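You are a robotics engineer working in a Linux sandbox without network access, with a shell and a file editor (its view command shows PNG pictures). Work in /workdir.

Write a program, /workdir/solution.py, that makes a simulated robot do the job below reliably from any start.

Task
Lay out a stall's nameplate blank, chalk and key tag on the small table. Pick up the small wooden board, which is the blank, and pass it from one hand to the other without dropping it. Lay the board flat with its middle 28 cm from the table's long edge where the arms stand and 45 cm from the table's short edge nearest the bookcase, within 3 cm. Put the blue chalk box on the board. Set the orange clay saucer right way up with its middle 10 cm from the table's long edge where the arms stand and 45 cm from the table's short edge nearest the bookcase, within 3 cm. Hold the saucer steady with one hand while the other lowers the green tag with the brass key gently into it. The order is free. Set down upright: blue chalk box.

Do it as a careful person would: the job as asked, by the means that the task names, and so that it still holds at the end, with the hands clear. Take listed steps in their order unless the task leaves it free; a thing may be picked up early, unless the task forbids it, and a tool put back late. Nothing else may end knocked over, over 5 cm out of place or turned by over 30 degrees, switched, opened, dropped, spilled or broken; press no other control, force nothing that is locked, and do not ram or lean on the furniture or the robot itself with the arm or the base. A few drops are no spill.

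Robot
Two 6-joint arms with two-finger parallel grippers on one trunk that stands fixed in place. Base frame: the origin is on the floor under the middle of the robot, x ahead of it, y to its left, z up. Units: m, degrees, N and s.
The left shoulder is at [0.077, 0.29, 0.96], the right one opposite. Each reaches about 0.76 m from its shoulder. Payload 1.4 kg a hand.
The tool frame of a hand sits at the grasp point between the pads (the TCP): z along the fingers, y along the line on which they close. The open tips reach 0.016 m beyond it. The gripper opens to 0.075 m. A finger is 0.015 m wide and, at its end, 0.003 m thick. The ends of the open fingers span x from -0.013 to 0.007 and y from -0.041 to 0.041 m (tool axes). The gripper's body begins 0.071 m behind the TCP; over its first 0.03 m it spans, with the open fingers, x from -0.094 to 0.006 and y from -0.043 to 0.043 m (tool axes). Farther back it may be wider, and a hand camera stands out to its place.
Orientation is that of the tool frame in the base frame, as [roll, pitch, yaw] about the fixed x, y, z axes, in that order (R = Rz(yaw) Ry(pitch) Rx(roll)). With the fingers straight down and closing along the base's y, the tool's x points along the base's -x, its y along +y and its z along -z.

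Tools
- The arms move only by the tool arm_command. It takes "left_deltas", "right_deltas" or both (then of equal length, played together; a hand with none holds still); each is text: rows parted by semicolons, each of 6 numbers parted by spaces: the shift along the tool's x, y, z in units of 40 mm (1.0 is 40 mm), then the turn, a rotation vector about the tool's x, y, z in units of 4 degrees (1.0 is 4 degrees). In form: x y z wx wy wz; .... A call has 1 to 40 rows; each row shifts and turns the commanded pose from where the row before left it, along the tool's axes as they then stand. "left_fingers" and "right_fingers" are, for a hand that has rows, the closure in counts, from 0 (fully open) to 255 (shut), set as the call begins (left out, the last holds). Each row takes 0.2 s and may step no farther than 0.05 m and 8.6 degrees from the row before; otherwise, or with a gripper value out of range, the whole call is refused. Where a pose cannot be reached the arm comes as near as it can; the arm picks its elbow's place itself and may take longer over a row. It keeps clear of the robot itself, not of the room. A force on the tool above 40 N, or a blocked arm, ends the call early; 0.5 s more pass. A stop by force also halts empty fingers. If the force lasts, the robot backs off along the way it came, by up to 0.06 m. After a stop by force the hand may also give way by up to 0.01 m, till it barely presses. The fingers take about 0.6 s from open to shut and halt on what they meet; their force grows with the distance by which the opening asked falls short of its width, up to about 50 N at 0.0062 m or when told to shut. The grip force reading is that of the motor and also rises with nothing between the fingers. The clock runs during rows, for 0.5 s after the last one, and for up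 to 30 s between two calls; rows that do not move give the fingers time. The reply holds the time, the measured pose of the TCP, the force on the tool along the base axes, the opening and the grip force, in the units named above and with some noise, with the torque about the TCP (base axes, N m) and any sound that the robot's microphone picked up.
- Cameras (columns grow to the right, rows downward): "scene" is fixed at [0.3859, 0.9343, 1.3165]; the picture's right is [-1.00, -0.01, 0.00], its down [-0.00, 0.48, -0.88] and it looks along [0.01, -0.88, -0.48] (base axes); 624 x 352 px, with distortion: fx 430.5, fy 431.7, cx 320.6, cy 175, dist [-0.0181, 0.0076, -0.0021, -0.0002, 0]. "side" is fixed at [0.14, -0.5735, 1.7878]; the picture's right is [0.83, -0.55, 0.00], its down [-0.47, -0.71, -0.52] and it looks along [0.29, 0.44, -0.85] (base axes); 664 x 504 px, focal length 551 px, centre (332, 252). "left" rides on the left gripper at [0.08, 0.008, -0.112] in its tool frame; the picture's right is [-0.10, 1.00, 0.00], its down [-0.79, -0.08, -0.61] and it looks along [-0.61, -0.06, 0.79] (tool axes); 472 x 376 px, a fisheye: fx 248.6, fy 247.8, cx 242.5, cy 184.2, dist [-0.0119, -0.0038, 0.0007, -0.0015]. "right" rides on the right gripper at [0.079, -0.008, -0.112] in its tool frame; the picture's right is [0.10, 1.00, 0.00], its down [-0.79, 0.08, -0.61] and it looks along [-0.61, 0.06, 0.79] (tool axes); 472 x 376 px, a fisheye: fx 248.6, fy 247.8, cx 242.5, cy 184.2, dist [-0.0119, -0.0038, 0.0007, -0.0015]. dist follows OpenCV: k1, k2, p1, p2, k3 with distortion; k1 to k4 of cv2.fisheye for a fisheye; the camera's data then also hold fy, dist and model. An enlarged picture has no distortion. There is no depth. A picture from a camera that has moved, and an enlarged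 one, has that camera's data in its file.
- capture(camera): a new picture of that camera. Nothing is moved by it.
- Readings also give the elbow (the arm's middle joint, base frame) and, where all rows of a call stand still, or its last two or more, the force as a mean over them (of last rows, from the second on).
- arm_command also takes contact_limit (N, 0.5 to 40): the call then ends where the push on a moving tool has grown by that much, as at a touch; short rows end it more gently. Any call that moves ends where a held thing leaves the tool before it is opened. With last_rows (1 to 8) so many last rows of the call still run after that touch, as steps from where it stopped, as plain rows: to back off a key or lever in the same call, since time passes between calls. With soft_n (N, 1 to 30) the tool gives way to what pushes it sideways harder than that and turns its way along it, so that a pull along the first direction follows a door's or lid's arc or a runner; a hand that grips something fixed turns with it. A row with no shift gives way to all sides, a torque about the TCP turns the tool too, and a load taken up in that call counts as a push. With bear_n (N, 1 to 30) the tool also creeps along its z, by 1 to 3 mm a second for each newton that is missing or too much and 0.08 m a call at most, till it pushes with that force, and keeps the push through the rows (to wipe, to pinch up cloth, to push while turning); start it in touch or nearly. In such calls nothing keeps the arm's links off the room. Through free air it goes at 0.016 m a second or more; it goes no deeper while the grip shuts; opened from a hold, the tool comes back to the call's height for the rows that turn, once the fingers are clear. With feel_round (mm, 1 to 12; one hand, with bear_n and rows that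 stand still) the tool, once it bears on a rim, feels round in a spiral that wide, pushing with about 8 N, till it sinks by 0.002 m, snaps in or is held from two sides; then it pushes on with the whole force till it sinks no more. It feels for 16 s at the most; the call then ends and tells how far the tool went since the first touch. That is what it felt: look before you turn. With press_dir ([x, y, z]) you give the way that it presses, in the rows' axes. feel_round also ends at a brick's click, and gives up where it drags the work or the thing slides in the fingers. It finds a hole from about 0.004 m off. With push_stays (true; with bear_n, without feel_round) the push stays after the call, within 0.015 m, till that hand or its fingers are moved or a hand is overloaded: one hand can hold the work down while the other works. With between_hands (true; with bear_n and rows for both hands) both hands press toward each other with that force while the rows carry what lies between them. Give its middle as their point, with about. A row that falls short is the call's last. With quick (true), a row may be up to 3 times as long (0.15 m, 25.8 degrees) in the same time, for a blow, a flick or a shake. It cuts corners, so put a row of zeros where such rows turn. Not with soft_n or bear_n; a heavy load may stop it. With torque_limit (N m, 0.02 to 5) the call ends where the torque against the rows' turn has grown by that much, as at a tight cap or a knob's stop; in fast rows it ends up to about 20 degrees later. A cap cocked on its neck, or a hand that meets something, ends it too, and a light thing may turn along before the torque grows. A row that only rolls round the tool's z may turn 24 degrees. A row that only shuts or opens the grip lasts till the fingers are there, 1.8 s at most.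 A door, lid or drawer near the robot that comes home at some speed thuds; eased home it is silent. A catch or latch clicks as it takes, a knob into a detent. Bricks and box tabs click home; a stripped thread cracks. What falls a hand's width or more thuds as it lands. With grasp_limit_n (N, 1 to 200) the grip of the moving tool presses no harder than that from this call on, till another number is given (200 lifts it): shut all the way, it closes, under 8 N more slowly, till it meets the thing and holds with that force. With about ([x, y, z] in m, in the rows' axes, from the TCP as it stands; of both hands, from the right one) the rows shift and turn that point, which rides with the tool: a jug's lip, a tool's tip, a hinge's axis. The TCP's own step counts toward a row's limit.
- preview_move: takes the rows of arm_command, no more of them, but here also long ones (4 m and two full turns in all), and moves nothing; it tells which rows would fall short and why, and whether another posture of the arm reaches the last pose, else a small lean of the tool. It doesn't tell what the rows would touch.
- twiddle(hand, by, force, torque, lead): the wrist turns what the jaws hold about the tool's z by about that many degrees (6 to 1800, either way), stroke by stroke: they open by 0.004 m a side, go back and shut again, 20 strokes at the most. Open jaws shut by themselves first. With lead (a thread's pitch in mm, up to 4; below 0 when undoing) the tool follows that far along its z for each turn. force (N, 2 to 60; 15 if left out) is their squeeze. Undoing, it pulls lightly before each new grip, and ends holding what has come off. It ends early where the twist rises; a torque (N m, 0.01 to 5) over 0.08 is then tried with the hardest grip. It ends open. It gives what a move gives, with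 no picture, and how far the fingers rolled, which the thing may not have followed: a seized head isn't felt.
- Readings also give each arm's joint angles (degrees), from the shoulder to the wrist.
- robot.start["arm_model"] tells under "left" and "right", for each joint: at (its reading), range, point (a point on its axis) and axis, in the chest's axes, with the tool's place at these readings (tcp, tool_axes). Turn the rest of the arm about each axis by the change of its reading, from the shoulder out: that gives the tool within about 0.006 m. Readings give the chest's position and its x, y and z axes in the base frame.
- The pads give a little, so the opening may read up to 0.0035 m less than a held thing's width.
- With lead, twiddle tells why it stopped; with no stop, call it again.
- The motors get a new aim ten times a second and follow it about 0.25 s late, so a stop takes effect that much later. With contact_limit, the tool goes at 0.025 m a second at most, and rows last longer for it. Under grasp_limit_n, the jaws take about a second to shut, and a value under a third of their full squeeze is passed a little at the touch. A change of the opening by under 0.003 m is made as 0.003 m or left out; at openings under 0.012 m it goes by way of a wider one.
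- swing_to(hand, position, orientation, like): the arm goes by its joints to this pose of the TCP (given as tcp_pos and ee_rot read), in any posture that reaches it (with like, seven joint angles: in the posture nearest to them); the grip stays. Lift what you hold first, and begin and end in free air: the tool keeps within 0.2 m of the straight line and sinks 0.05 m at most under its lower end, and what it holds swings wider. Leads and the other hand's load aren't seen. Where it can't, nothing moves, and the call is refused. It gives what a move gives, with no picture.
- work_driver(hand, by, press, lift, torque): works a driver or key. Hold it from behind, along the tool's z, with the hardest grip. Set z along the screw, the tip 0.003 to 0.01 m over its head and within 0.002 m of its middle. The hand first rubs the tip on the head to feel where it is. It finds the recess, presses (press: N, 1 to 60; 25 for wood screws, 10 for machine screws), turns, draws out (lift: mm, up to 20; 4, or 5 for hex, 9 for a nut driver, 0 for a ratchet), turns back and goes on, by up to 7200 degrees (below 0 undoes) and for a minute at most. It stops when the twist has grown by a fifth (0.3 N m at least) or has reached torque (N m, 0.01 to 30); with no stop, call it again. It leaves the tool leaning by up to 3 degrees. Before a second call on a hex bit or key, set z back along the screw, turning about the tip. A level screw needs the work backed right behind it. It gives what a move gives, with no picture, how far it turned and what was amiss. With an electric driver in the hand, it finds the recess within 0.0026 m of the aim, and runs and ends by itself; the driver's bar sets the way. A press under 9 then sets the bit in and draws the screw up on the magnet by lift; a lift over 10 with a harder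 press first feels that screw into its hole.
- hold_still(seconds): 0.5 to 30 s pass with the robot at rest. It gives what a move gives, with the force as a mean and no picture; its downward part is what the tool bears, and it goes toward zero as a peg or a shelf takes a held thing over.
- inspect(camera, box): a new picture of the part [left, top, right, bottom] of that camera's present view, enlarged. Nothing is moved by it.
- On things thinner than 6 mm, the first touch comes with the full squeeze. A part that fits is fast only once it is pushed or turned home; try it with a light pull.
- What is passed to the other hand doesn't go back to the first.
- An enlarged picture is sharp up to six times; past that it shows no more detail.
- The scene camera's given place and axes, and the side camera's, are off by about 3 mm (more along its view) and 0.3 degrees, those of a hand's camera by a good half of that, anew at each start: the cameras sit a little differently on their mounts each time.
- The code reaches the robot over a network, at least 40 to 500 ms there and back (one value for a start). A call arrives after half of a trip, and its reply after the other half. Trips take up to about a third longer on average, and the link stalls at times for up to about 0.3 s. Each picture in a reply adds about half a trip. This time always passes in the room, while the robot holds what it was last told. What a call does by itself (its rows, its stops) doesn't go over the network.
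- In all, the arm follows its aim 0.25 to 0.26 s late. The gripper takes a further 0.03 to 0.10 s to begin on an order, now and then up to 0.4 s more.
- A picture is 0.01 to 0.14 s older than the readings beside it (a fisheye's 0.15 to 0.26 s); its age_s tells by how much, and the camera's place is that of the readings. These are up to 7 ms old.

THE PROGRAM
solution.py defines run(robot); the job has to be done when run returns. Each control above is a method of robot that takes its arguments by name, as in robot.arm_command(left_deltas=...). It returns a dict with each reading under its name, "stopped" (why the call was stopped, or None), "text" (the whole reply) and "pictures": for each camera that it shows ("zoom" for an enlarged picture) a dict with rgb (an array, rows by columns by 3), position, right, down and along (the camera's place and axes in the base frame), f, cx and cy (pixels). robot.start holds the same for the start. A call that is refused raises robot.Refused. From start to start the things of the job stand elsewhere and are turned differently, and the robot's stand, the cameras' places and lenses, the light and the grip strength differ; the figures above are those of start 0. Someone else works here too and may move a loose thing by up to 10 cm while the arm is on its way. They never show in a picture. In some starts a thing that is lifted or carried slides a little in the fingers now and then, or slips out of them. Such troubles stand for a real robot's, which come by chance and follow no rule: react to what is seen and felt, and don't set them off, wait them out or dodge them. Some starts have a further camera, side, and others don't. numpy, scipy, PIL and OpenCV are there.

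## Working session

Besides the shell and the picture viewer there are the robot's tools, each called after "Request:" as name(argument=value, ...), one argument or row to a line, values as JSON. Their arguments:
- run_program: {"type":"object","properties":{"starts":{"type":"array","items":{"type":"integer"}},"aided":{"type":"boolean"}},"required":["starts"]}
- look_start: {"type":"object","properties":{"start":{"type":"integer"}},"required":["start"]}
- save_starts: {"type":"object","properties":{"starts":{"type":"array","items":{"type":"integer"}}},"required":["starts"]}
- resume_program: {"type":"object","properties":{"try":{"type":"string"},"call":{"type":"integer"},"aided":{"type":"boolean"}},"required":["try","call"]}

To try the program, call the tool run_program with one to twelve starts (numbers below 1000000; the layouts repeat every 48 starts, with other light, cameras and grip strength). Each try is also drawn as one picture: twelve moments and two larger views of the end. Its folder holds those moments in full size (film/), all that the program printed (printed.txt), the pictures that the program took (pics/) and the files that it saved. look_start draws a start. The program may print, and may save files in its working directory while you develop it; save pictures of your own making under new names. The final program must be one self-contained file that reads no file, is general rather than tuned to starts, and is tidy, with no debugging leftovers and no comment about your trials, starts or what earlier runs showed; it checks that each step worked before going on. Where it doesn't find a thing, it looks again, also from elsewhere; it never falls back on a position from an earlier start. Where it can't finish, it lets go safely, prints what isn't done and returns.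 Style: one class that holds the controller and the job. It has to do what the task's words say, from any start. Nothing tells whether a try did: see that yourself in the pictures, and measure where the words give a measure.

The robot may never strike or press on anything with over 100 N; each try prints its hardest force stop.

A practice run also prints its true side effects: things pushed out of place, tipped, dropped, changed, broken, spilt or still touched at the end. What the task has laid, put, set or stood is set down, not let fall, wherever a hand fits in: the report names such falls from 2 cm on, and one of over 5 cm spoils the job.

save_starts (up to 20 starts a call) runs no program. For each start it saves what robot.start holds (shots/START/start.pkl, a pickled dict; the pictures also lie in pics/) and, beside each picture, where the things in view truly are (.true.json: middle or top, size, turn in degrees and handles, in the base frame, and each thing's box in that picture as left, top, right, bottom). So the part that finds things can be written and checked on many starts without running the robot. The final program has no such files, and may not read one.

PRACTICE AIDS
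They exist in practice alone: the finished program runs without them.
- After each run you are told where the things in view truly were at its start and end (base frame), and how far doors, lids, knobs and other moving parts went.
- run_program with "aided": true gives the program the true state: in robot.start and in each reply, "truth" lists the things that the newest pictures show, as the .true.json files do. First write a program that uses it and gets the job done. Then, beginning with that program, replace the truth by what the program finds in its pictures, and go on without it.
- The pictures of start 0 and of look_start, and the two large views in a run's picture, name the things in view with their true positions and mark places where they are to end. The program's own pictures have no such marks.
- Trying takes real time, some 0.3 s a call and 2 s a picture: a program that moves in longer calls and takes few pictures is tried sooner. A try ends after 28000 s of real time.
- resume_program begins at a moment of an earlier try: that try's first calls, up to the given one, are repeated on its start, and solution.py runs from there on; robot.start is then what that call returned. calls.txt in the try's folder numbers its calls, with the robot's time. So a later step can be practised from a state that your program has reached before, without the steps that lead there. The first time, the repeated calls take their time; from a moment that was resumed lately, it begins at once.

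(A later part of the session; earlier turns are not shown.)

```bash
cd /workdir; cat src/b_optics.py
```

```text
def camera_pose(picture):
    """The camera frame (right, down, along) that a picture comes with."""
    u, _, vt = np.linalg.svd(np.array([picture["right"], picture["down"], picture["along"]], float).T)
    return frame(u @ vt, picture["position"])


def pixels(picture, points):
    """Array coordinates (column, row) of points given in the camera's frame."""
    x, y, z = np.moveaxis(points, -1, 0)
    k = picture.get("dist")
    if picture.get("model") == "fisheye":
        radius = np.hypot(x, y) + 1e-12
        angle = np.arctan2(radius, z)
        t = np.minimum(angle, 1.3) ** 2
        scale = angle * (1 + t * (k[0] + t * (k[1] + t * (k[2] + t * k[3])))) / radius
        a, b = x * scale, y * scale
    else:
        a, b = x / np.maximum(z, 1e-4), y / np.maximum(z, 1e-4)
        if k is not None:
            t = np.minimum(a * a + b * b, 1.5)
            scale = 1 + t * (k[0] + t * (k[1] + t * k[4])) + np.clip(2 * (k[2] * b + k[3] * a), -0.1, 0.1)
            a, b = a * scale + k[3] * t, b * scale + k[2] * t
    return np.stack([picture["f"] * a + picture["cx"], picture.get("fy", picture["f"]) * b + picture["cy"]], -1) - 0.5


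def sample(image, places, outside=np.nan):
    return ndimage.map_coordinates(image, [places[..., 1], places[..., 0]], order=1, cval=outside)


def ramp(value, zero, one):
    return np.clip((value - zero) / (one - zero), 0, 1)


def tints(rgb):
    """Log red over green, log green over blue and log brightness: the first two hardly change in shadow."""
    level = np.log(cv2.GaussianBlur(rgb.astype(np.float32), (0, 0), 0.8) + 4)
    return np.dstack([level[..., 0] - level[..., 1], level[..., 1] - level[..., 2], level.max(-1)])


def colour_maps(picture, wood):
    """How well each pixel matches each thing (0 to 1), judged against the tint of the table's wood."""
    red, yellow, light = np.moveaxis(tints(picture["rgb"]) - wood.astype(np.float32), -1, 0)
    hue = red - 0.33 * yellow
    if picture.get("model") == "fisheye":
        rows, columns = np.indices(light.shape)
        light[np.hypot(columns - picture["cx"], rows - picture["cy"]) > picture["f"]] = np.nan
    lit, dim, shade = ramp(light, -1.7, -1.3), ramp(light, -2.3, -1.9), np.maximum(-light, 0)
    return {
        "table": lit * ramp(np.abs(hue), 0.11, 0.04) * ramp(yellow, -0.24, -0.1) * ramp(yellow, 0.45, 0.3),
        "board": dim * ramp(yellow - 0.15 * shade, 0.08, 0.2) * ramp(hue, 0.17, 0.11) * ramp(hue, -0.25, -0.12),
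        "saucer": dim * ramp(hue - 0.02 * shade, 0.05, 0.14) * ramp(red, 0.03, 0.11),
        "tag": ramp(hue + 0.03 * shade, -0.13, -0.33) * ramp(yellow, -0.25, -0.1),
        "chalk": ramp(light, -1.9, -1.5) * ramp(red + yellow, -0.14, -0.42) * ramp(red, -0.03, -0.09),
        "blue": dim * ramp(red + yellow, -0.62, -0.85) * ramp(yellow, -0.42, -0.56),
        "mug": ramp(light, -0.7, -1.3),
    }


@functools.cache
def body_points(kind):
    """Points whose convex hull is the thing, about its middle (the table: about the middle of its top)."""
    def ring(a, b, z, power=1.0):
        t = np.arange(32) * np.pi / 16
        c, s = np.cos(t), np.sin(t)
        return np.c_[a * np.sign(c) * np.abs(c) ** power, b * np.sign(s) * np.abs(s) ** power, np.full(32, z)]

    if kind == "saucer":
        return np.vstack([ring(SAUCER_RIM, SAUCER_RIM, 0.0125), ring(SAUCER_FOOT, SAUCER_FOOT, -SAUCER_HEIGHT / 2)])
    if kind == "mug":
        return np.vstack([ring(MUG_RADIUS, MUG_RADIUS, z) for z in (-MUG_HEIGHT / 2, MUG_HEIGHT / 2)])
    if kind == "tag":
        a, b, c = TAG / 2
        return np.vstack([ring(a * s, b * s, c * z, 0.75) for s, z in ((0.75, -1), (1, -0.3), (1, 0.3), (0.75, 1))])
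    corners = np.array(list(itertools.product((-0.5, 0.5), repeat=3)))
    return corners * {"table": TABLE, "board": BOARD - 0.001, "chalk": CHALK}[kind]


def rolled(kind, angle):
    """The pose of a thing that is rolled about its length and rests on the plane through the origin."""
    return shift(z=-apply(turn(0, angle), body_points(kind))[:, 2].min()) @ turn(0, angle)


def lit_points(kind, pose):
    """The part of a thing that keeps its colour in any light: of the chalk box, only the upper face."""
    points, axis = body_points(kind), np.argmax(np.abs(pose[2, :3]))
    return points[points[:, axis] * pose[2, axis] > 0] if kind == "chalk" else points


def outline(points, eye, count):
    """Points on the silhouette of the points' hull as seen from eye, and points just ahead along it."""
    along = np.clip(eye, points.min(0), points.max(0)) - eye - 1e-4 * eye
    along = along if len(points) > 4 else along * (np.ptp(points, axis=0) == 0)
    along = along / norm(along)
    right = np.cross(np.eye(3)[np.argmin(np.abs(along))], along)
    rays = points - eye
    flat = np.c_[rays @ right, rays @ np.cross(along, right)] / np.maximum(rays @ along, 1e-3)[:, None]
    corners = points[cv2.convexHull(flat.astype(np.float32) * 1000, returnPoints=False).ravel()]
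    loop = np.linspace(corners, np.roll(corners, -1, 0), 2 + 60 // len(corners), axis=1).reshape(-1, 3)
    rays = (loop - eye) / norm(loop - eye)[:, None]
    length = np.r_[0, np.cumsum(norm(np.diff(rays, axis=0)) + 1e-12)]
    at = (np.arange(count) + 0.5) / count * length[-1]
    return [np.stack([np.interp(s, length, column) for column in loop.T], -1) for s in (at, at + 1e-4)]


def on_facing_wall(kind, points, eye, up):
    """Which points of a box lie on a wall that faces the eye: shade may hide such a wall's colour."""
    outermost = np.abs(points) > body_points(kind).max(0) - 1e-4
    return (outermost & (points * (eye - points) > 0) & (np.abs(up) < 0.5)).any(1)


def hidden(points, eye, balls, solids):
    """Which points lie behind one of the balls or solids, seen from eye."""
    reach = norm(points - eye)[:, None]
    rays = (points - eye) / reach
    bounds = np.vstack([balls] + [np.r_[pose[:3, 3], norm(half) + 0.004] for pose, half in solids])
    ahead = rays @ (bounds[:, :3] - eye).T
    along = np.clip(ahead, 0, reach)
    crossed = norm(bounds[:, :3] - eye) ** 2 - along * (2 * ahead - along) < bounds[:, 3] ** 2
    covered = crossed[:, :len(balls)].any(1)
    for solid, near in zip(solids, crossed[:, len(balls):].T):
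        near = near & ~covered
        if near.any():
            back = np.minimum(0.012 * 1.09 ** np.arange(50), reach[near])
            covered[near] = (solid_distance(points[near, None] - back[..., None] * rays[near, None], solid) < 0.004).any(1)
    return covered


def find_edges(view, kind, places, normals, reach):
    """Offset (pixels, outward) and strength of the edge at which a thing's colour ends, along each normal."""
    window = 3 if reach < 10 else 5
    offsets = np.arange(-reach - window, reach + window + 1.0)
    lines = places[:, None] + offsets[:, None] * normals[:, None]
    spans = np.lib.stride_tricks.sliding_window_view(sample(view["maps"][kind], lines), 2 * window + 1, 1)
    inside = spans[..., :window].mean(-1)
    fall = np.nan_to_num(inside - spans[..., -window:].mean(-1) * (0.7 if kind in BOXES and reach < 10 else 1))
    offsets, score = offsets[window:-window], np.maximum(fall, 0)
    peak = score
    if reach < 10:
        colour = np.stack([sample(layer, lines) for layer in view["soft"]], -1)
        peak = np.nan_to_num(norm(colour[:, window + 1:1 - window] - colour[:, window - 1:-window - 1]))
        score, fall = score * peak, ndimage.maximum_filter1d(fall, 5, axis=1) * ramp(peak, 3, 10)
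    best = np.argmax(score * (1 - 0.3 * (offsets / reach) ** 2), 1)
    each = np.arange(len(best))
    weight = np.maximum(peak - 0.6 * peak[each, best, None], 1e-9) * (np.abs(offsets - offsets[best, None]) < window)
    return (weight * offsets).sum(1) / weight.sum(1), np.where(np.abs(offsets[best]) < reach, fall[each, best], 0)


def fit_outlines(sightings, spread, reaches):
    """Fit parameters so that silhouettes fall on the edges in the pictures.

    Each sighting is (view, kind, place, covered): place(x) gives the thing's pose in the camera's frame, and
    covered(points in that frame) tells which are out of sight. spread is the prior covariance of x about zero,
    reaches the search widths in pixels. Each silhouette may also swell a little, as blur makes it. Returns x,
    its covariance and, for each sighting, the shares of its outline that are in sight and that lie on an edge.
    """
    size = len(spread)
    prior = linalg.block_diag(np.linalg.inv(spread), np.eye(len(sightings)) / 0.6 ** 2)
    x = np.zeros(len(prior))
    for reach in reaches:
        slopes, gaps, weights, counts = [], [], [], []
        for (view, kind, place, covered), own in zip(sightings, np.eye(len(sightings))):
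            pose = place(x)
            eye = inverse(pose)[:3, 3]
            points, ahead = outline(lit_points(kind, view["pose"] @ pose), eye, 240 if kind == "table" else 80)
            at = pixels(view, apply(pose, points))
            tangent = pixels(view, apply(pose, ahead)) - at
            normal = np.c_[tangent[:, 1], -tangent[:, 0]] / (norm(tangent)[:, None] + 1e-12)
            seen = ~np.isnan(sample(view["maps"][kind], at))
            if reach > 10 and kind in BOXES:
                seen &= ~on_facing_wall(kind, points, eye, (view["pose"] @ pose)[2, :3])
            seen[seen] = ~covered(apply(pose, points[seen]))
            gap, strength = find_edges(view, kind, at, normal, reach)
            moved = pixels(view, apply(np.array([place(x + step) for step in 1e-5 * np.eye(size, len(x))]), points))
            slopes.append(np.c_[(((moved - at) * normal).sum(-1) / 1e-5).T, np.tile(own, (len(at), 1))])
            gaps.append(gap - own @ x[size:])
            weights.append(ramp(strength, 0.2, 0.55) * seen)
            counts.append(seen)
        slope, gap, weight = np.vstack(slopes), np.concatenate(gaps), np.concatenate(weights)
        noise, step = 2.0 + 0.25 * reach, np.zeros(len(x))
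        for width in np.geomspace(reach, max(1.2, reach / 6), 6):
            trust = weight / (1 + ((gap - slope @ step) / width) ** 2) ** 2 / noise ** 2
            information = prior + slope.T @ (trust[:, None] * slope)
            step = np.linalg.solve(information, slope.T @ (trust * gap) - prior @ x)
        x = x + step
    good = (weight > 0.3) & (np.abs(gap - slope @ step) < 3)
    parts = np.split(good, np.cumsum([len(seen) for seen in counts])[:-1])
    shares = np.array([(seen.mean(), part.mean()) for seen, part in zip(counts, parts)])
    return x[:size], np.linalg.inv(information)[:size, :size], shares


def wood_tint(picture, area):
    """The commonest wood-like tint among the given points of the base frame."""
    at = pixels(picture, apply(inverse(camera_pose(picture)), area))
    found = np.stack([sample(layer, at) for layer in np.moveaxis(tints(picture["rgb"]), -1, 0)], -1)
    found = found[(found[:, 2] > 3.7) & (found[:, 1] > 0.18)]
    if len(found) < 20:
        return np.array([0.18, 0.42, 4.75])
    near = norm((found[::3, None, :2] - found[:, :2]) / [0.04, 0.08]) < 1
    return np.median(found[near[np.argmax(near.sum(1) * ramp(found[::3, 1], 0.15, 0.35))]], 0)
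```

```bash
cd /workdir; cat src/d_sense.py
```

```text
class StallRobot:
    """Finds the things, keeps both arms calibrated against the table, plans the moves and does the job."""

    JAWS = {"board": 0.06, "chalk": 0.048, "saucer": 0.028, "tag": 0.068}
    LAYING_JAWS = 0.04
    HOVER = {"board": 0.035, "chalk": 0.04, "saucer": 0.035, "tag": 0.095}
    SQUEEZE = {"board": 50, "chalk": 20, "saucer": 35, "tag": 22}
    THICKNESS = {"board": (0.005, 0.018), "chalk": (0.017, 0.04), "saucer": (0.0025, 0.013), "tag": (0.033, 0.054)}
    WEIGHT = {"board": 1.9, "chalk": 0.8, "saucer": 1.5, "tag": 0.3}
    STIFFNESS = np.array([80, 80, 80, 10, 10, 10])
    DEAD_BAND = np.array([0.17, 0.7, 0.35, 0.4, 0.33, 0.3]) * DEG
    REST = {"left": np.array([15, -13, 106, 73, 0, 28]) * DEG, "right": np.array([-15, -13, 106, 73, 0, -28]) * DEG}
    PLAY = 0.45 * DEG
    STANDOFF = shift(z=-0.06)
    # The tag goes in with its ring's end raised, sweeps aside to fold the key and draws back to unfold the ring.
    LOWERING = (shift([0.006, 0.01, 0.013, 0, -0.005, -0.002], [-0.036, -0.008, 0.006, 0.002, 0, 0],
                      [0.046, 0.029, 0.016, 0.007, 0.002, -0.002])
                @ turn(1, np.array([-20, -20, -20, -18, -6, 0]) * DEG))

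    def __init__(self, robot):
        self.robot = robot
        self.reading = robot.start
        self.fixed = [name for name in robot.start["pictures"] if name not in HANDS]
        self.cameras = {name: camera_pose(robot.start["pictures"][name]) for name in self.fixed}
        self.mount = {h: inverse(self.read_tool(h)) @ camera_pose(robot.start["pictures"][h]) for h in HANDS}
        self.wood = {}
        self.things = {}
        self.held = {}
        self.handle_ways = np.arange(24) * 15 * DEG
        self.aim = {h: self.joints(h) for h in HANDS}
        self.lean = {h: np.zeros(6) for h in HANDS}
        self.trim = {h: np.zeros(6) for h in HANDS}
        self.seen_at = dict(self.aim)
        self.bias = {h: np.zeros(27) for h in HANDS}
        self.doubt = {h: self.first_doubt(h) for h in HANDS}
        self.random = np.random.default_rng(0)
        self.troubles = {h: [] for h in HANDS}
        self.latest = None
        self.passed = False
        self.chalk_in_doubt = False
        self.tag_lowered = False

    # ---- Where the hands truly are ----

    def read_tool(self, hand):
        axes = Rotation.from_euler("xyz", self.reading[hand + "_ee_rot"], degrees=True).as_matrix()
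        return frame(axes, self.reading[hand + "_tcp_pos"])

    def joints(self, hand):
        return arm_joints(hand, self.read_tool(hand))

    def width(self, hand):
        return self.reading[hand + "_width"]

    def nearness(self, hand, joints):
        return np.exp(-0.5 * (norm(joints - self.seen_at[hand]) / (45 * DEG)) ** 2)

    def joint_error(self, hand, joints, bias):
        """True less read joint angles: an offset, a slope, sag under weight, and play near the last picture."""
        _, shoulder, elbow, pitch, _, _ = np.moveaxis(joints, -1, 0)
        lever = np.zeros_like(joints)
        lever[..., 3] = 0.11 * np.sin(shoulder + elbow + pitch)
        lever[..., 2] = lever[..., 3] + FOREARM * (np.sin(shoulder + elbow - FOREARM_KINK) - 1)
        lever[..., 1] = lever[..., 2] + UPPER_ARM * np.sin(shoulder) - 0.08
        offset, slope, sag, play = bias[:24].reshape(4, 6)
        away = joints - np.array([0, 20, 90, 70, 0, 0]) * DEG
        return offset + slope * away + sag * lever + play * self.nearness(hand, joints)[..., None]

    def true_frames(self, hand, joints, bias=None):
        bias = self.bias[hand] if bias is None else bias
        return [shift(*bias[24:]) @ f for f in arm_frames(hand, joints + self.joint_error(hand, joints, bias))]

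    def tool(self, hand):
        return self.true_frames(hand, self.joints(hand))[3]

    def joints_for(self, hand, tools):
        """The joint readings at which the tool truly has these poses, and the degrees left to a limit."""
        true = arm_joints(hand, shift(*-self.bias[hand][24:]) @ tools)
        joints = true - self.joint_error(hand, true - self.bias[hand][:6], self.bias[hand])
        stretch = 0.6 * (np.minimum(true[..., 2], joints[..., 2]) / DEG - 28)
        return joints, np.minimum(joint_slack(joints), stretch)

    def sensitivity(self, hand):
        joints, tool = self.joints(hand), self.tool(hand)
        return np.array([between(tool, self.true_frames(hand, joints, self.bias[hand] + step)[3])
                         for step in 1e-5 * np.eye(27)]).T / 1e-5

    def first_doubt(self, hand):
        """Covariance of an arm's errors before any picture: degrees in the joints, millimetres at the tips."""
        doubt = np.diag(np.r_[np.repeat([2.5 * DEG, 0.4 * DEG, 3.5 * DEG, self.PLAY], 6), 0.004, 0.004, 0.002] ** 2)
        tips = self.sensitivity(hand)[:3]
        return doubt - doubt @ tips.T @ np.linalg.solve(tips @ doubt @ tips.T + 0.007 ** 2 * np.eye(3), tips @ doubt)

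    # ---- The room ----

    def pose(self, kind):
        for hand, (name, in_tool) in self.held.items():
            if name == kind:
                return self.tool(hand) @ in_tool
        if kind not in self.things:
            raise RuntimeError(f"the {kind} is not to be seen")
        return self.things[kind]

    def holder(self, kind):
        return next((hand for hand, (name, _) in self.held.items() if name == kind), None)

    def goal(self, kind):
        """The table's frame has x away from the arms' edge; 45 cm along is its middle from either short edge."""
        depth, height = {"board": (0.28, BOARD[2]), "saucer": (0.10, SAUCER_HEIGHT)}[kind]
        return self.things["table"] @ shift(depth - TABLE[0] / 2, 0.45 - TABLE[1] / 2, height / 2)

    def shapes(self, kind, pose):
        if kind == "mug":
            handles = [(shift(*pose[:3, 3]) @ turn(2, way) @ shift(0.056, 0, 0.005), np.array([0.022, 0.008, 0.036]))
                       for way in self.handle_ways]
            return [(pose, np.array([MUG_RADIUS, MUG_HEIGHT / 2]) + 0.004)] + handles
        if kind == "tag":
            return [(pose, TAG / 2), (pose @ shift(0.056, -0.006, -0.005), np.array([0.03, 0.022, 0.002]))]
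        half = {"board": BOARD / 2, "chalk": CHALK / 2, "saucer": np.array([SAUCER_RIM, SAUCER_HEIGHT / 2])}
        return [(pose, half[kind])]

    def solids(self, skip=()):
        """The arms' stand and post, the wall, the bookcase, and the things that are not skipped."""
        table = self.things["table"]
        solids = [(shift(*STAND[0]), STAND[1]), (shift(-0.03, 0, 1.3), np.array([0.04, 0.45])),
                  (table @ shift(0.82), np.array([0.5, 2, 2])), (table @ shift(0.15, -1.1), np.array([0.19, 0.5, 1]))]
        solids += [(shift(*ARM_BASE[hand]), np.array([0.055, 0.08])) for hand in HANDS]
        for kind in self.things:
            if kind != "table" and kind not in skip:
                solids += self.shapes(kind, self.pose(kind))
        return solids

    def balls(self, hand, joints=None, opening=None, bias=None):
        """An arm as balls: 14 of the links, then the fingers from their tips, the gripper's body, and 4 of the camera."""
        frames = self.true_frames(hand, self.joints(hand) if joints is None else joints, bias)
        parts = link_balls() + (hand_balls(self.width(hand) if opening is None else opening),)
        return np.concatenate([carry_balls(pose, part) for pose, part in zip(frames, parts)], -2)

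    def idle_balls(self, hand):
        """An arm while the other one works: at rest, or where it is if it holds something."""
        return self.balls(hand, None if hand in self.held else self.REST[hand])

    def free_hands(self):
        return [hand for hand in HANDS if hand not in self.held]

    # ---- Seeing ----

    def develop(self, camera, picture):
        view = dict(picture, camera=camera, maps=colour_maps(picture, self.wood[camera]))
        view["soft"] = cv2.split(19 * np.sqrt(cv2.GaussianBlur(picture["rgb"].astype(np.float32), (0, 0), 0.7) + 6))
        view["pose"] = self.tool(camera) @ self.mount[camera] if camera in HANDS else self.cameras[camera]
        view["arms"] = np.vstack([self.balls(h)[:-4 if h == camera else None] + [0, 0, 0, 0.005] for h in HANDS])
        return view

    def close_ups(self, point, radius):
        """Enlarged pictures about a point from those fixed cameras that have it in view."""
        views = []
        for camera in self.fixed:
            lens = self.robot.start["pictures"][camera]
            local = apply(inverse(self.cameras[camera]), point[None])[0]
            size, middle = np.array(lens["rgb"].shape[1::-1]), pixels(lens, local)
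            half = size * np.clip(radius * lens["f"] / norm(local) / size[1], 1 / 12, 0.5)
            if (middle > 0).all() and (middle < size).all():
                middle = np.clip(middle, half, size - half)
                reply = self.robot.inspect(camera=camera, box=[int(v) for v in np.r_[middle - half, middle + half]])
                views.append(self.develop(camera, reply["pictures"]["zoom"]))
        return views

    def cover(self, view, kind):
        """A test for points (in the camera's frame) that the robot or another thing hides."""
        solids = self.solids((kind, "tag") + (("saucer", "board") if kind in ("tag", "chalk") else ()))
        solids = [solid for solid in solids if solid[1].max() < 1]
        if kind in ("tag", "chalk") and "board" in self.things and self.pose("board")[2, 3] > TABLE_Z + 0.03:
            solids += self.shapes("board", self.pose("board"))
        return lambda points: hidden(apply(view["pose"], points), view["pose"][:3, 3], view["arms"], solids)

    @staticmethod
    def probe(view, layer, points):
        return sample(view["maps"][layer], pixels(view, apply(inverse(view["pose"]), points)))

    def find_table(self, pictures):
        """Find the table in all cameras and align the fixed ones with it."""
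        cell = 0.01
        xs, ys = np.arange(-0.3, 1.3, cell), np.arange(-1.1, 1.1, cell)
        plane = np.stack(grid(xs, ys, [TABLE_Z]), -1)
        ahead = plane[(plane[:, 0] > 0.2) & (norm(plane[:, :2]) < 0.9)][::5]
        self.wood = {name: wood_tint(picture, ahead) for name, picture in pictures.items()}
        views = [self.develop(name, picture) for name, picture in pictures.items()]
        votes = sum(np.nan_to_num(self.probe(v, "table", plane) - 0.3) * (1 if v["camera"] in self.fixed else 0.3)
                    for v in views).reshape(len(xs), -1).astype(np.float32)
        around = np.stack(grid(np.arange(-60, 61) * cell, np.arange(-60, 61) * cell, [0]), -1)
        best = (-np.inf, None)
        for yaw in np.arange(-80, 81, 2) * DEG:
            inside = (np.abs(apply(turn(2, -yaw), around)[:, :2]) < TABLE[:2] / 2 + 1e-4).all(1)
            score = cv2.filter2D(votes, -1, inside.reshape(121, 121) / inside.sum(), borderType=cv2.BORDER_CONSTANT)
            if score.max() > best[0]:
                best = (score.max(), shift(*plane[score.argmax()]) @ turn(2, yaw))
        table = self.things["table"] = best[1]
        sightings, spread = [], [0.05, 0.05, 1e-4, 1e-4, 1e-4, 0.1]
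        for view in views:
            pivot = self.tool(view["camera"]) if view["camera"] in HANDS else view["pose"]
            sightings.append((view, "table", lambda x, at=len(spread), pivot=pivot, back=inverse(view["pose"]) @ pivot:
                              back @ inverse(nudged(pivot, x[at:at + 6])) @ nudged(table, x[:6]),
                              self.cover(view, "table")))
            spread += [0.005] * 3 + [3 * DEG] * 3 if view["camera"] in HANDS else [0.003] * 3 + [0.25 * DEG] * 3
        x, _, shares = fit_outlines(sightings, np.diag(np.square(spread)), (34, 24, 14, 8, 5, 4))
        if shares[:, 1].max() < 0.25:
            return False
        self.things["table"] = nudged(table, x[:6])
        for view, step in zip(views, x[6:].reshape(-1, 6)):
            if view["camera"] in self.fixed:
                self.cameras[view["camera"]] = nudged(view["pose"], step)
        top = apply(self.things["table"], np.stack(grid(np.linspace(-.3, .3, 30), np.linspace(-.44, .44, 44), [0]), -1))
        self.wood = {name: wood_tint(picture, top) for name, picture in pictures.items()}
        return True

    def ground(self, kind, point):
        """Height of what would carry a small thing at this point."""
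        for name, rise in (("saucer", SAUCER_FLOOR), ("board", BOARD[2])):
            if kind not in (name, "mug", "board") and name in self.things and self.pose(name)[2, 3] < TABLE_Z + 0.025:
                solid = self.shapes(name, self.pose(name))[0]
                if solid_distance(np.r_[point[:2], solid[0][2, 3]], solid) < 0:
                    return TABLE_Z + rise
        return TABLE_Z

    def filled(self, kind, pose, views):
        """The share of a thing's inside that shows its colour, or that of what belongs on it."""
        points = apply(pose, lit_points(kind, pose))
        inner = np.vstack([s * points + (1 - s) * points.mean(0) for s in (0.2, 0.45, 0.7)])
        layers = {"saucer": ("saucer", "tag"), "board": ("board", "chalk")}.get(kind, (kind,))
        fill = np.concatenate([sum(self.probe(view, layer, inner) for layer in layers)
                               [~self.cover(view, kind)(apply(inverse(view["pose"]), inner))] for view in views])
        return np.nansum(np.minimum(fill, 1)) / max(np.isfinite(fill).sum(), 1)

    def match(self, kind, guess, views):
        """Fit a thing to the views from a guess: its pose, and how well that explains them (0 to 1)."""
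        sightings = [(v, kind, lambda x, back=inverse(v["pose"]): back @ nudged(guess, x[:6]), self.cover(v, kind))
                     for v in views]
        scale = max(v["f"] / norm(guess[:3, 3] - v["pose"][:3, 3]) for v in views)
        reaches = [int(np.clip(scale * r, 4, 40)) for r in (0.025, 0.018, 0.012, 0.007, 0.004, 0.003)]
        spin = 1e-4 if kind in ("saucer", "mug") else 0.6
        slack = 0.005 if kind == "mug" else 0.03
        x, _, shares = fit_outlines(sightings, np.diag(np.square([slack, slack, 1e-4, 1e-4, 1e-4, spin])), reaches)
        pose = nudged(guess, x)
        return pose, shares[:, 1].sum() / max(shares[:, 0].sum(), 0.5) * ramp(self.filled(kind, pose, views), 0.1, 0.8)

    def best_match(self, kind, guesses, views):
        return max((self.match(kind, guess, views) for guess in guesses), key=lambda found: found[1])

    def resting(self, kind, point, yaw, stance):
        return shift(point[0], point[1], self.ground(kind, point)) @ turn(2, yaw) @ stance

    def levelled(self, kind, pose):
        """The resting pose that is nearest to a pose."""
        poses = [self.resting(kind, pose[:3, 3], heading(pose), stance) for stance in self.stances(kind)]
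        return min(poses, key=lambda level: norm(between(pose, level)))

    def stances(self, kind):
        """The ways a thing may rest: its pose over the point that carries it."""
        if kind == "board":
            return [shift(z=MUG_HEIGHT) @ rolled(kind, 0), rolled(kind, 0)]
        return [rolled(kind, quarter * np.pi / 2) for quarter in range(4 if kind == "chalk" else 1)]

    def search(self, kind, views):
        """Look for a thing all over the table: its best pose and how well that matches."""
        cell = 0.005
        xs, ys = np.arange(-0.34, 0.32, cell), np.arange(-0.47, 0.47, cell)
        plane = apply(self.things["table"], np.stack(grid(xs, ys, [0]), -1))
        size = np.ptp(body_points(kind), axis=0)[:2]
        yaws = [0] if kind in ("saucer", "mug") else heading(self.things["table"]) + np.arange(4) * np.pi / 4
        best = (None, 0.0)
        for stance in self.stances(kind)[:2]:
            layer = "blue" if kind == "chalk" else kind
            votes = sum(np.nan_to_num(self.probe(v, layer, plane + stance[:3, 3])) for v in views)
            if kind == "chalk":
                votes = votes + 0.2 * np.fmin.reduce([self.probe(v, kind, plane + stance[:3, 3]) for v in views])
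            votes = ndimage.gaussian_filter(np.nan_to_num(votes).reshape(len(xs), -1), size.mean() / 4 / cell,
                                            mode="constant").ravel()
            for _ in range(3):
                peak = plane[votes.argmax()]
                if votes.max() < 0.08 or best[1] > 0.7:
                    break
                votes[norm(plane - peak) < size.max() * 0.7] = 0
                pose, score = self.best_match(kind, [self.resting(kind, peak, yaw, stance) for yaw in yaws], views)
                if 0.05 < score < 0.8:
                    near = [pose @ shift(*size * way) for way in ((0, 0), (0.25, 0), (-0.25, 0), (0, 0.3), (0, -0.3))]
                    best = max(best, self.best_match(kind, near, views), key=lambda found: found[1])
                best = max(best, (pose, score), key=lambda found: found[1])
        return best

    def key_side(self, pose, views):
        """Above zero if the tag's green lug, ring and key are at the pose's +x end."""
        lug = np.stack(grid([0.0275, 0.029, 0.0305], np.linspace(-0.006, 0.006, 7), [-0.002]), -1)
        ring = np.stack(grid(np.linspace(0.036, 0.08, 23), np.linspace(-0.02, 0.02, 21), [-0.005]), -1)
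        total = 0.0
        for view in views:
            span = view["f"] / norm(pose[:3, 3] - view["pose"][:3, 3])
            light = tints(view["rgb"])[..., 2]
            view["maps"]["detail"] = np.abs(cv2.GaussianBlur(light, (0, 0), max(0.0005 * span, 0.3))
                                            - cv2.GaussianBlur(light, (0, 0), max(0.002 * span, 1.2)))
            for sign, end in ((1, pose), (-1, pose @ turn(2, np.pi))):
                for layer, points, gain in (("tag", lug, 1), ("detail", ring, 12)):
                    points = apply(end, points)
                    clear = ~self.cover(view, "tag")(apply(inverse(view["pose"]), points))
                    total += sign * gain * np.mean(np.nan_to_num(self.probe(view, layer, points)) * clear)
        return total

    def print_misfit(self, pose, view):
        """The share of the chalk box's faces, hidden or glaring parts aside, whose print belies this pose."""
        view["maps"]["ink"] = np.log(view["soft"][2] / view["soft"][0])
        misfit, weight = [0.2], [1e-4]
        for quarter, (low, high) in enumerate(CHALK_BANDS):
            breadth, depth = np.roll(CHALK[1:], quarter)
            face = pose @ turn(0, quarter * np.pi / 2) @ shift(z=depth / 2)
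            eye = (inverse(face) @ view["pose"])[:3, 3]
            across = np.linspace(-0.4, 0.4, 24) * breadth
            points = apply(face, np.stack(grid(np.linspace(-0.048, 0.048, 33), across, [0]), -1))
            clear = ~self.cover(view, "chalk")(apply(inverse(view["pose"]), points))
            ink = np.where(clear, self.probe(view, "ink", points), np.nan).reshape(-1, len(across))
            ink = ink[ink.max(1) > 0.15]
            if len(ink) > 12 and eye[2] > 0.25 * norm(eye):
                pale = np.percentile(1 - ink / ink.max(1, keepdims=True), 35, axis=0)
                pale = ramp((pale - pale.min()) / max(np.ptp(pale), 0.4), 0.4, 0.7)
                misfit.append(np.mean(np.abs(pale - ((low < across) & (across < high)))))
                weight.append(breadth * eye[2] / norm(eye))
        return np.average(misfit, weights=weight)

    def chalk_stance(self, view):
        """The chalk box's pose with that face up which its outline and print show; in doubt it stands upright."""
        pose, best = self.pose("chalk"), (-np.inf, None)
        for stance, favour in zip(self.stances("chalk"), (0.15, 0, 0, 0)):
            guess = self.resting("chalk", pose[:3, 3], heading(pose), stance)
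            guesses = [guess @ shift(along) for along in (0, -0.012, 0.012)]
            fit, score = self.best_match("chalk", guesses, [view])
            merit = favour + score - 3 * min(self.print_misfit(fit @ turn(2, yaw), view) for yaw in (0, np.pi))
            if score > 0.3 and merit > best[0]:
                best = (merit, fit)
        if best[1] is None:
            raise RuntimeError("the chalk is not where it was")
        return best[1]

    def find_handle(self, views):
        """The ways in which the mug's handle may point, likeliest first: not where bare table or bare wall shows."""
        ways, arc = heading(self.things["table"]) + np.arange(24) * 15 * DEG, np.linspace(-0.9, 0.9, 7)
        bow = np.c_[0.04 + 0.031 * np.cos(arc), 0 * arc, 0.028 * np.sin(arc)]
        body = self.things["mug"], np.array([MUG_RADIUS, MUG_HEIGHT / 2])
        points = apply(shift(*body[0][:3, 3]) @ turn(2, ways), bow).reshape(-1, 3)
        bare = []
        for view in views:
            span = view["f"] / norm(body[0][:3, 3] - view["pose"][:3, 3])
            light = tints(view["rgb"])[..., 2] - self.wood[view["camera"]][2]
            wide, near = int(0.018 * span) + 3, int(0.012 * span) + 2
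            dark = (ndimage.black_tophat(light, wide) > 0.2) | (light < -1)
            streak = ndimage.white_tophat(ndimage.gaussian_filter(light, 0.002 * span), wide) > 0.2
            view["maps"].update(dark=ndimage.maximum_filter(1.0 * dark, near),
                                streak=ndimage.maximum_filter(1.0 * streak, near))
            clear = ~self.cover(view, "mug")(apply(inverse(view["pose"]), points))
            clear &= ~hidden(points, view["pose"][:3, 3], np.zeros((0, 4)), [body])
            table = (self.probe(view, "dark", points) < 0.5) & (self.probe(view, "table", points) > 0.3)
            wall = (self.probe(view, "streak", points) < 0.5) & (self.probe(view, "mug", points) > 0.9)
            bare.append((clear * (table + 0.7 * wall)).reshape(len(ways), -1).mean(1))
        bare = ndimage.uniform_filter1d(np.max(bare, 0), 3, mode="wrap")
        possible = ndimage.minimum_filter1d(bare, 3, mode="wrap") < bare.min() + 0.38
        return ways[possible][np.argsort(ndimage.uniform_filter1d(bare, 5, mode="wrap")[possible])]

    def find_mug(self, views):
        """The mug stands under the raised board, or else where it stood or near there."""
        carries = "board" in self.things and not self.holder("board") and self.pose("board")[2, 3] > TABLE_Z + 0.05
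        if not carries and "mug" not in self.things:
            return
        guess = self.levelled("mug", self.things["board" if carries else "mug"])
        pose, score = self.match("mug", guess, views)
        if score < 0.4 and not carries and not self.held:
            around = np.linspace(-0.09, 0.09, 7)
            pose = max(shift(*grid(around, around)) @ guess, key=lambda spot: self.filled("mug", spot, views))
            pose, score = self.match("mug", self.match("mug", pose, views)[0], views)
        self.things["mug"] = pose if score > 0.4 and norm(between(guess, pose)[:3]) > 0.02 else guess
        if not self.held:
            self.handle_ways = self.find_handle(views)

    def locate(self, kind, views):
        """Bring a thing's pose up to date; it is forgotten only if its place is in sight and it isn't there."""
        old = self.levelled(kind, self.things[kind]) if kind in self.things else None
        pose, score = (None, 0.0) if old is None else self.match(kind, old, views)
        if score < 0.65 and kind == "tag" and self.tag_lowered and old is not None and self.filled(kind, old, views) > 0.2:
            return
        if score < 0.65:
            pose, score = max((pose, score), self.search(kind, views), key=lambda found: found[1])
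        if score < 0.4:
            if old is not None and self.filled(kind, old, views) > 0.45:
                self.things[kind] = old
            elif old is not None and any(self.in_sight(view, kind, old) > 0.6 for view in views):
                del self.things[kind]
            return
        moved = np.inf if old is None else norm(between(old, pose)[:2])
        if kind == "chalk" and moved > 0.015 and self.passed:
            self.chalk_in_doubt = True
        elif kind == "tag" and moved > 0.008:
            near = self.close_ups(pose[:3, 3], 0.08) + [view for view in views if view["camera"] in HANDS]
            pose, _ = self.best_match(kind, pose @ turn(2, np.arange(3) * np.pi / 3), near)
            pose = pose if self.key_side(pose, near) > 0 else pose @ turn(2, np.pi)
        elif kind == "tag":
            pose = old
        self.things[kind] = pose

    def in_sight(self, view, kind, pose):
        points = apply(pose, body_points(kind))
        clear = ~self.cover(view, kind)(apply(inverse(view["pose"]), points))
        return np.mean(clear & np.isfinite(self.probe(view, kind, points)))

    def survey(self, pictures=None):
        """Find all loose things anew, with the fixed cameras and those of the free hands."""
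        views = []
        for camera in self.fixed + self.free_hands():
            picture = (pictures or self.robot.capture(camera=camera)["pictures"])[camera]
            if camera in HANDS:
                self.look(camera, picture=picture)
            views.append(self.develop(camera, picture))
        for kind in ("board", "mug", "saucer", "chalk", "tag"):
            if kind == "mug":
                self.find_mug(views)
            elif not self.holder(kind):
                self.locate(kind, views)
        return views

    def leeway(self, hand, kind, target):
        """How far a thing may lie from where it is believed: in tool axes if this hand holds it, else base axes."""
        if kind == "table":
            return [5e-4, 5e-4, 1e-4, 1e-4, 1e-4, 1e-3]
        if self.holder(kind) == hand and kind == "tag":
            return [0.004, 0.002, 0.002, 0.02, 0.02, 0.1]
        if self.holder(kind) == hand:
            return [0.005, 0.002, 0.005, 0.05, 0.06 if kind == "board" else 0.15, 0.05]
        if self.holder(kind):
            return [0.005, 0.005, 0.005, 0.04, 0.04, 0.05]
        slack = 0.003 if kind != target else 0.005 if kind == "board" else 0.012
        spin = {"saucer": 1e-4, "board": 0.04, "tag": 0.2, "chalk": 0.2 if kind == target else 0.04}[kind]
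        return [slack, slack, 5e-4, 1e-4, 1e-4, spin]

    def look(self, hand, target=None, picture=None):
        """Fit the hand's true pose and the things to a picture of its camera; tells if the target is there.

        A hand's camera sees the board edge on, so for the board the fixed cameras join in.
        """
        joints = self.joints(hand)
        keep = np.ones(27)
        keep[18:24] = 0.9 * self.nearness(hand, joints)
        self.bias[hand][18:24] *= self.nearness(hand, joints)
        self.doubt[hand] = self.doubt[hand] * np.outer(keep, keep) + np.diag((1 - keep ** 2) * self.PLAY ** 2)
        self.seen_at[hand] = joints
        view = self.latest = self.develop(hand, picture or self.robot.capture(camera=hand)["pictures"][hand])
        tool, slopes = self.tool(hand), self.sensitivity(hand)
        before = slopes @ self.doubt[hand] @ slopes.T
        poses = {kind: self.pose(kind) for kind in self.things if kind != "mug"}
        kinds = [k for k in poses if k in ("table", target) or self.in_sight(view, k, poses[k]) > 0.2]
        afar = self.close_ups(poses["board"][:3, 3], 0.15) if target == "board" else []
        back = inverse(self.mount[hand])

        def in_tool(kind, x):
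            step = x[6 * kinds.index(kind) + 6 + 3 * len(afar):][:6]
            if self.holder(kind) == hand:
                return nudged(np.eye(4), step) @ self.held[hand][1]
            return inverse(nudged(tool, x[:6])) @ nudged(poses[kind], step)

        def from_afar(index, x):
            camera = nudged(afar[index]["pose"], np.r_[x[6 + 3 * index:][:3], 0, 0, 0])
            return inverse(camera) @ nudged(tool, x[:6]) @ in_tool(target, x)

        for last in (False, True):
            slack = np.concatenate([[0.003] * 3 * len(afar)] + [self.leeway(hand, k, target) for k in kinds])
            sightings = [(view, k, lambda x, k=k: back @ in_tool(k, x), self.cover(view, k)) for k in kinds]
            sightings += [(v, target, functools.partial(from_afar, i), self.cover(v, target))
                          for i, v in enumerate(afar) if target in kinds]
            x, after, shares = fit_outlines(sightings, linalg.block_diag(before, np.diag(slack ** 2)), (34, 24, 14, 8, 5, 5))
            totals = [shares[[sighting[1] == k for sighting in sightings]].sum(0) for k in kinds]
            found = [k for k, (seen, good) in zip(kinds, totals) if good > max(0.4 * seen, 0.1) or k == "table"]
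            if last or found == kinds:
                break
            kinds = found
        if x[:6] @ np.linalg.solve(before, x[:6]) < 50:
            gain = self.doubt[hand] @ slopes.T @ np.linalg.inv(before)
            self.bias[hand] += gain @ x[:6]
            self.doubt[hand] -= gain @ (before - after[:6, :6]) @ gain.T
        view["pose"] = self.tool(hand) @ self.mount[hand]
        if target in found:
            self.things[target] = self.tool(hand) @ in_tool(target, x)
            holder = self.holder(target)
            if holder:
                self.held[holder] = (target, inverse(self.tool(holder)) @ self.things[target])
        return target in found
```

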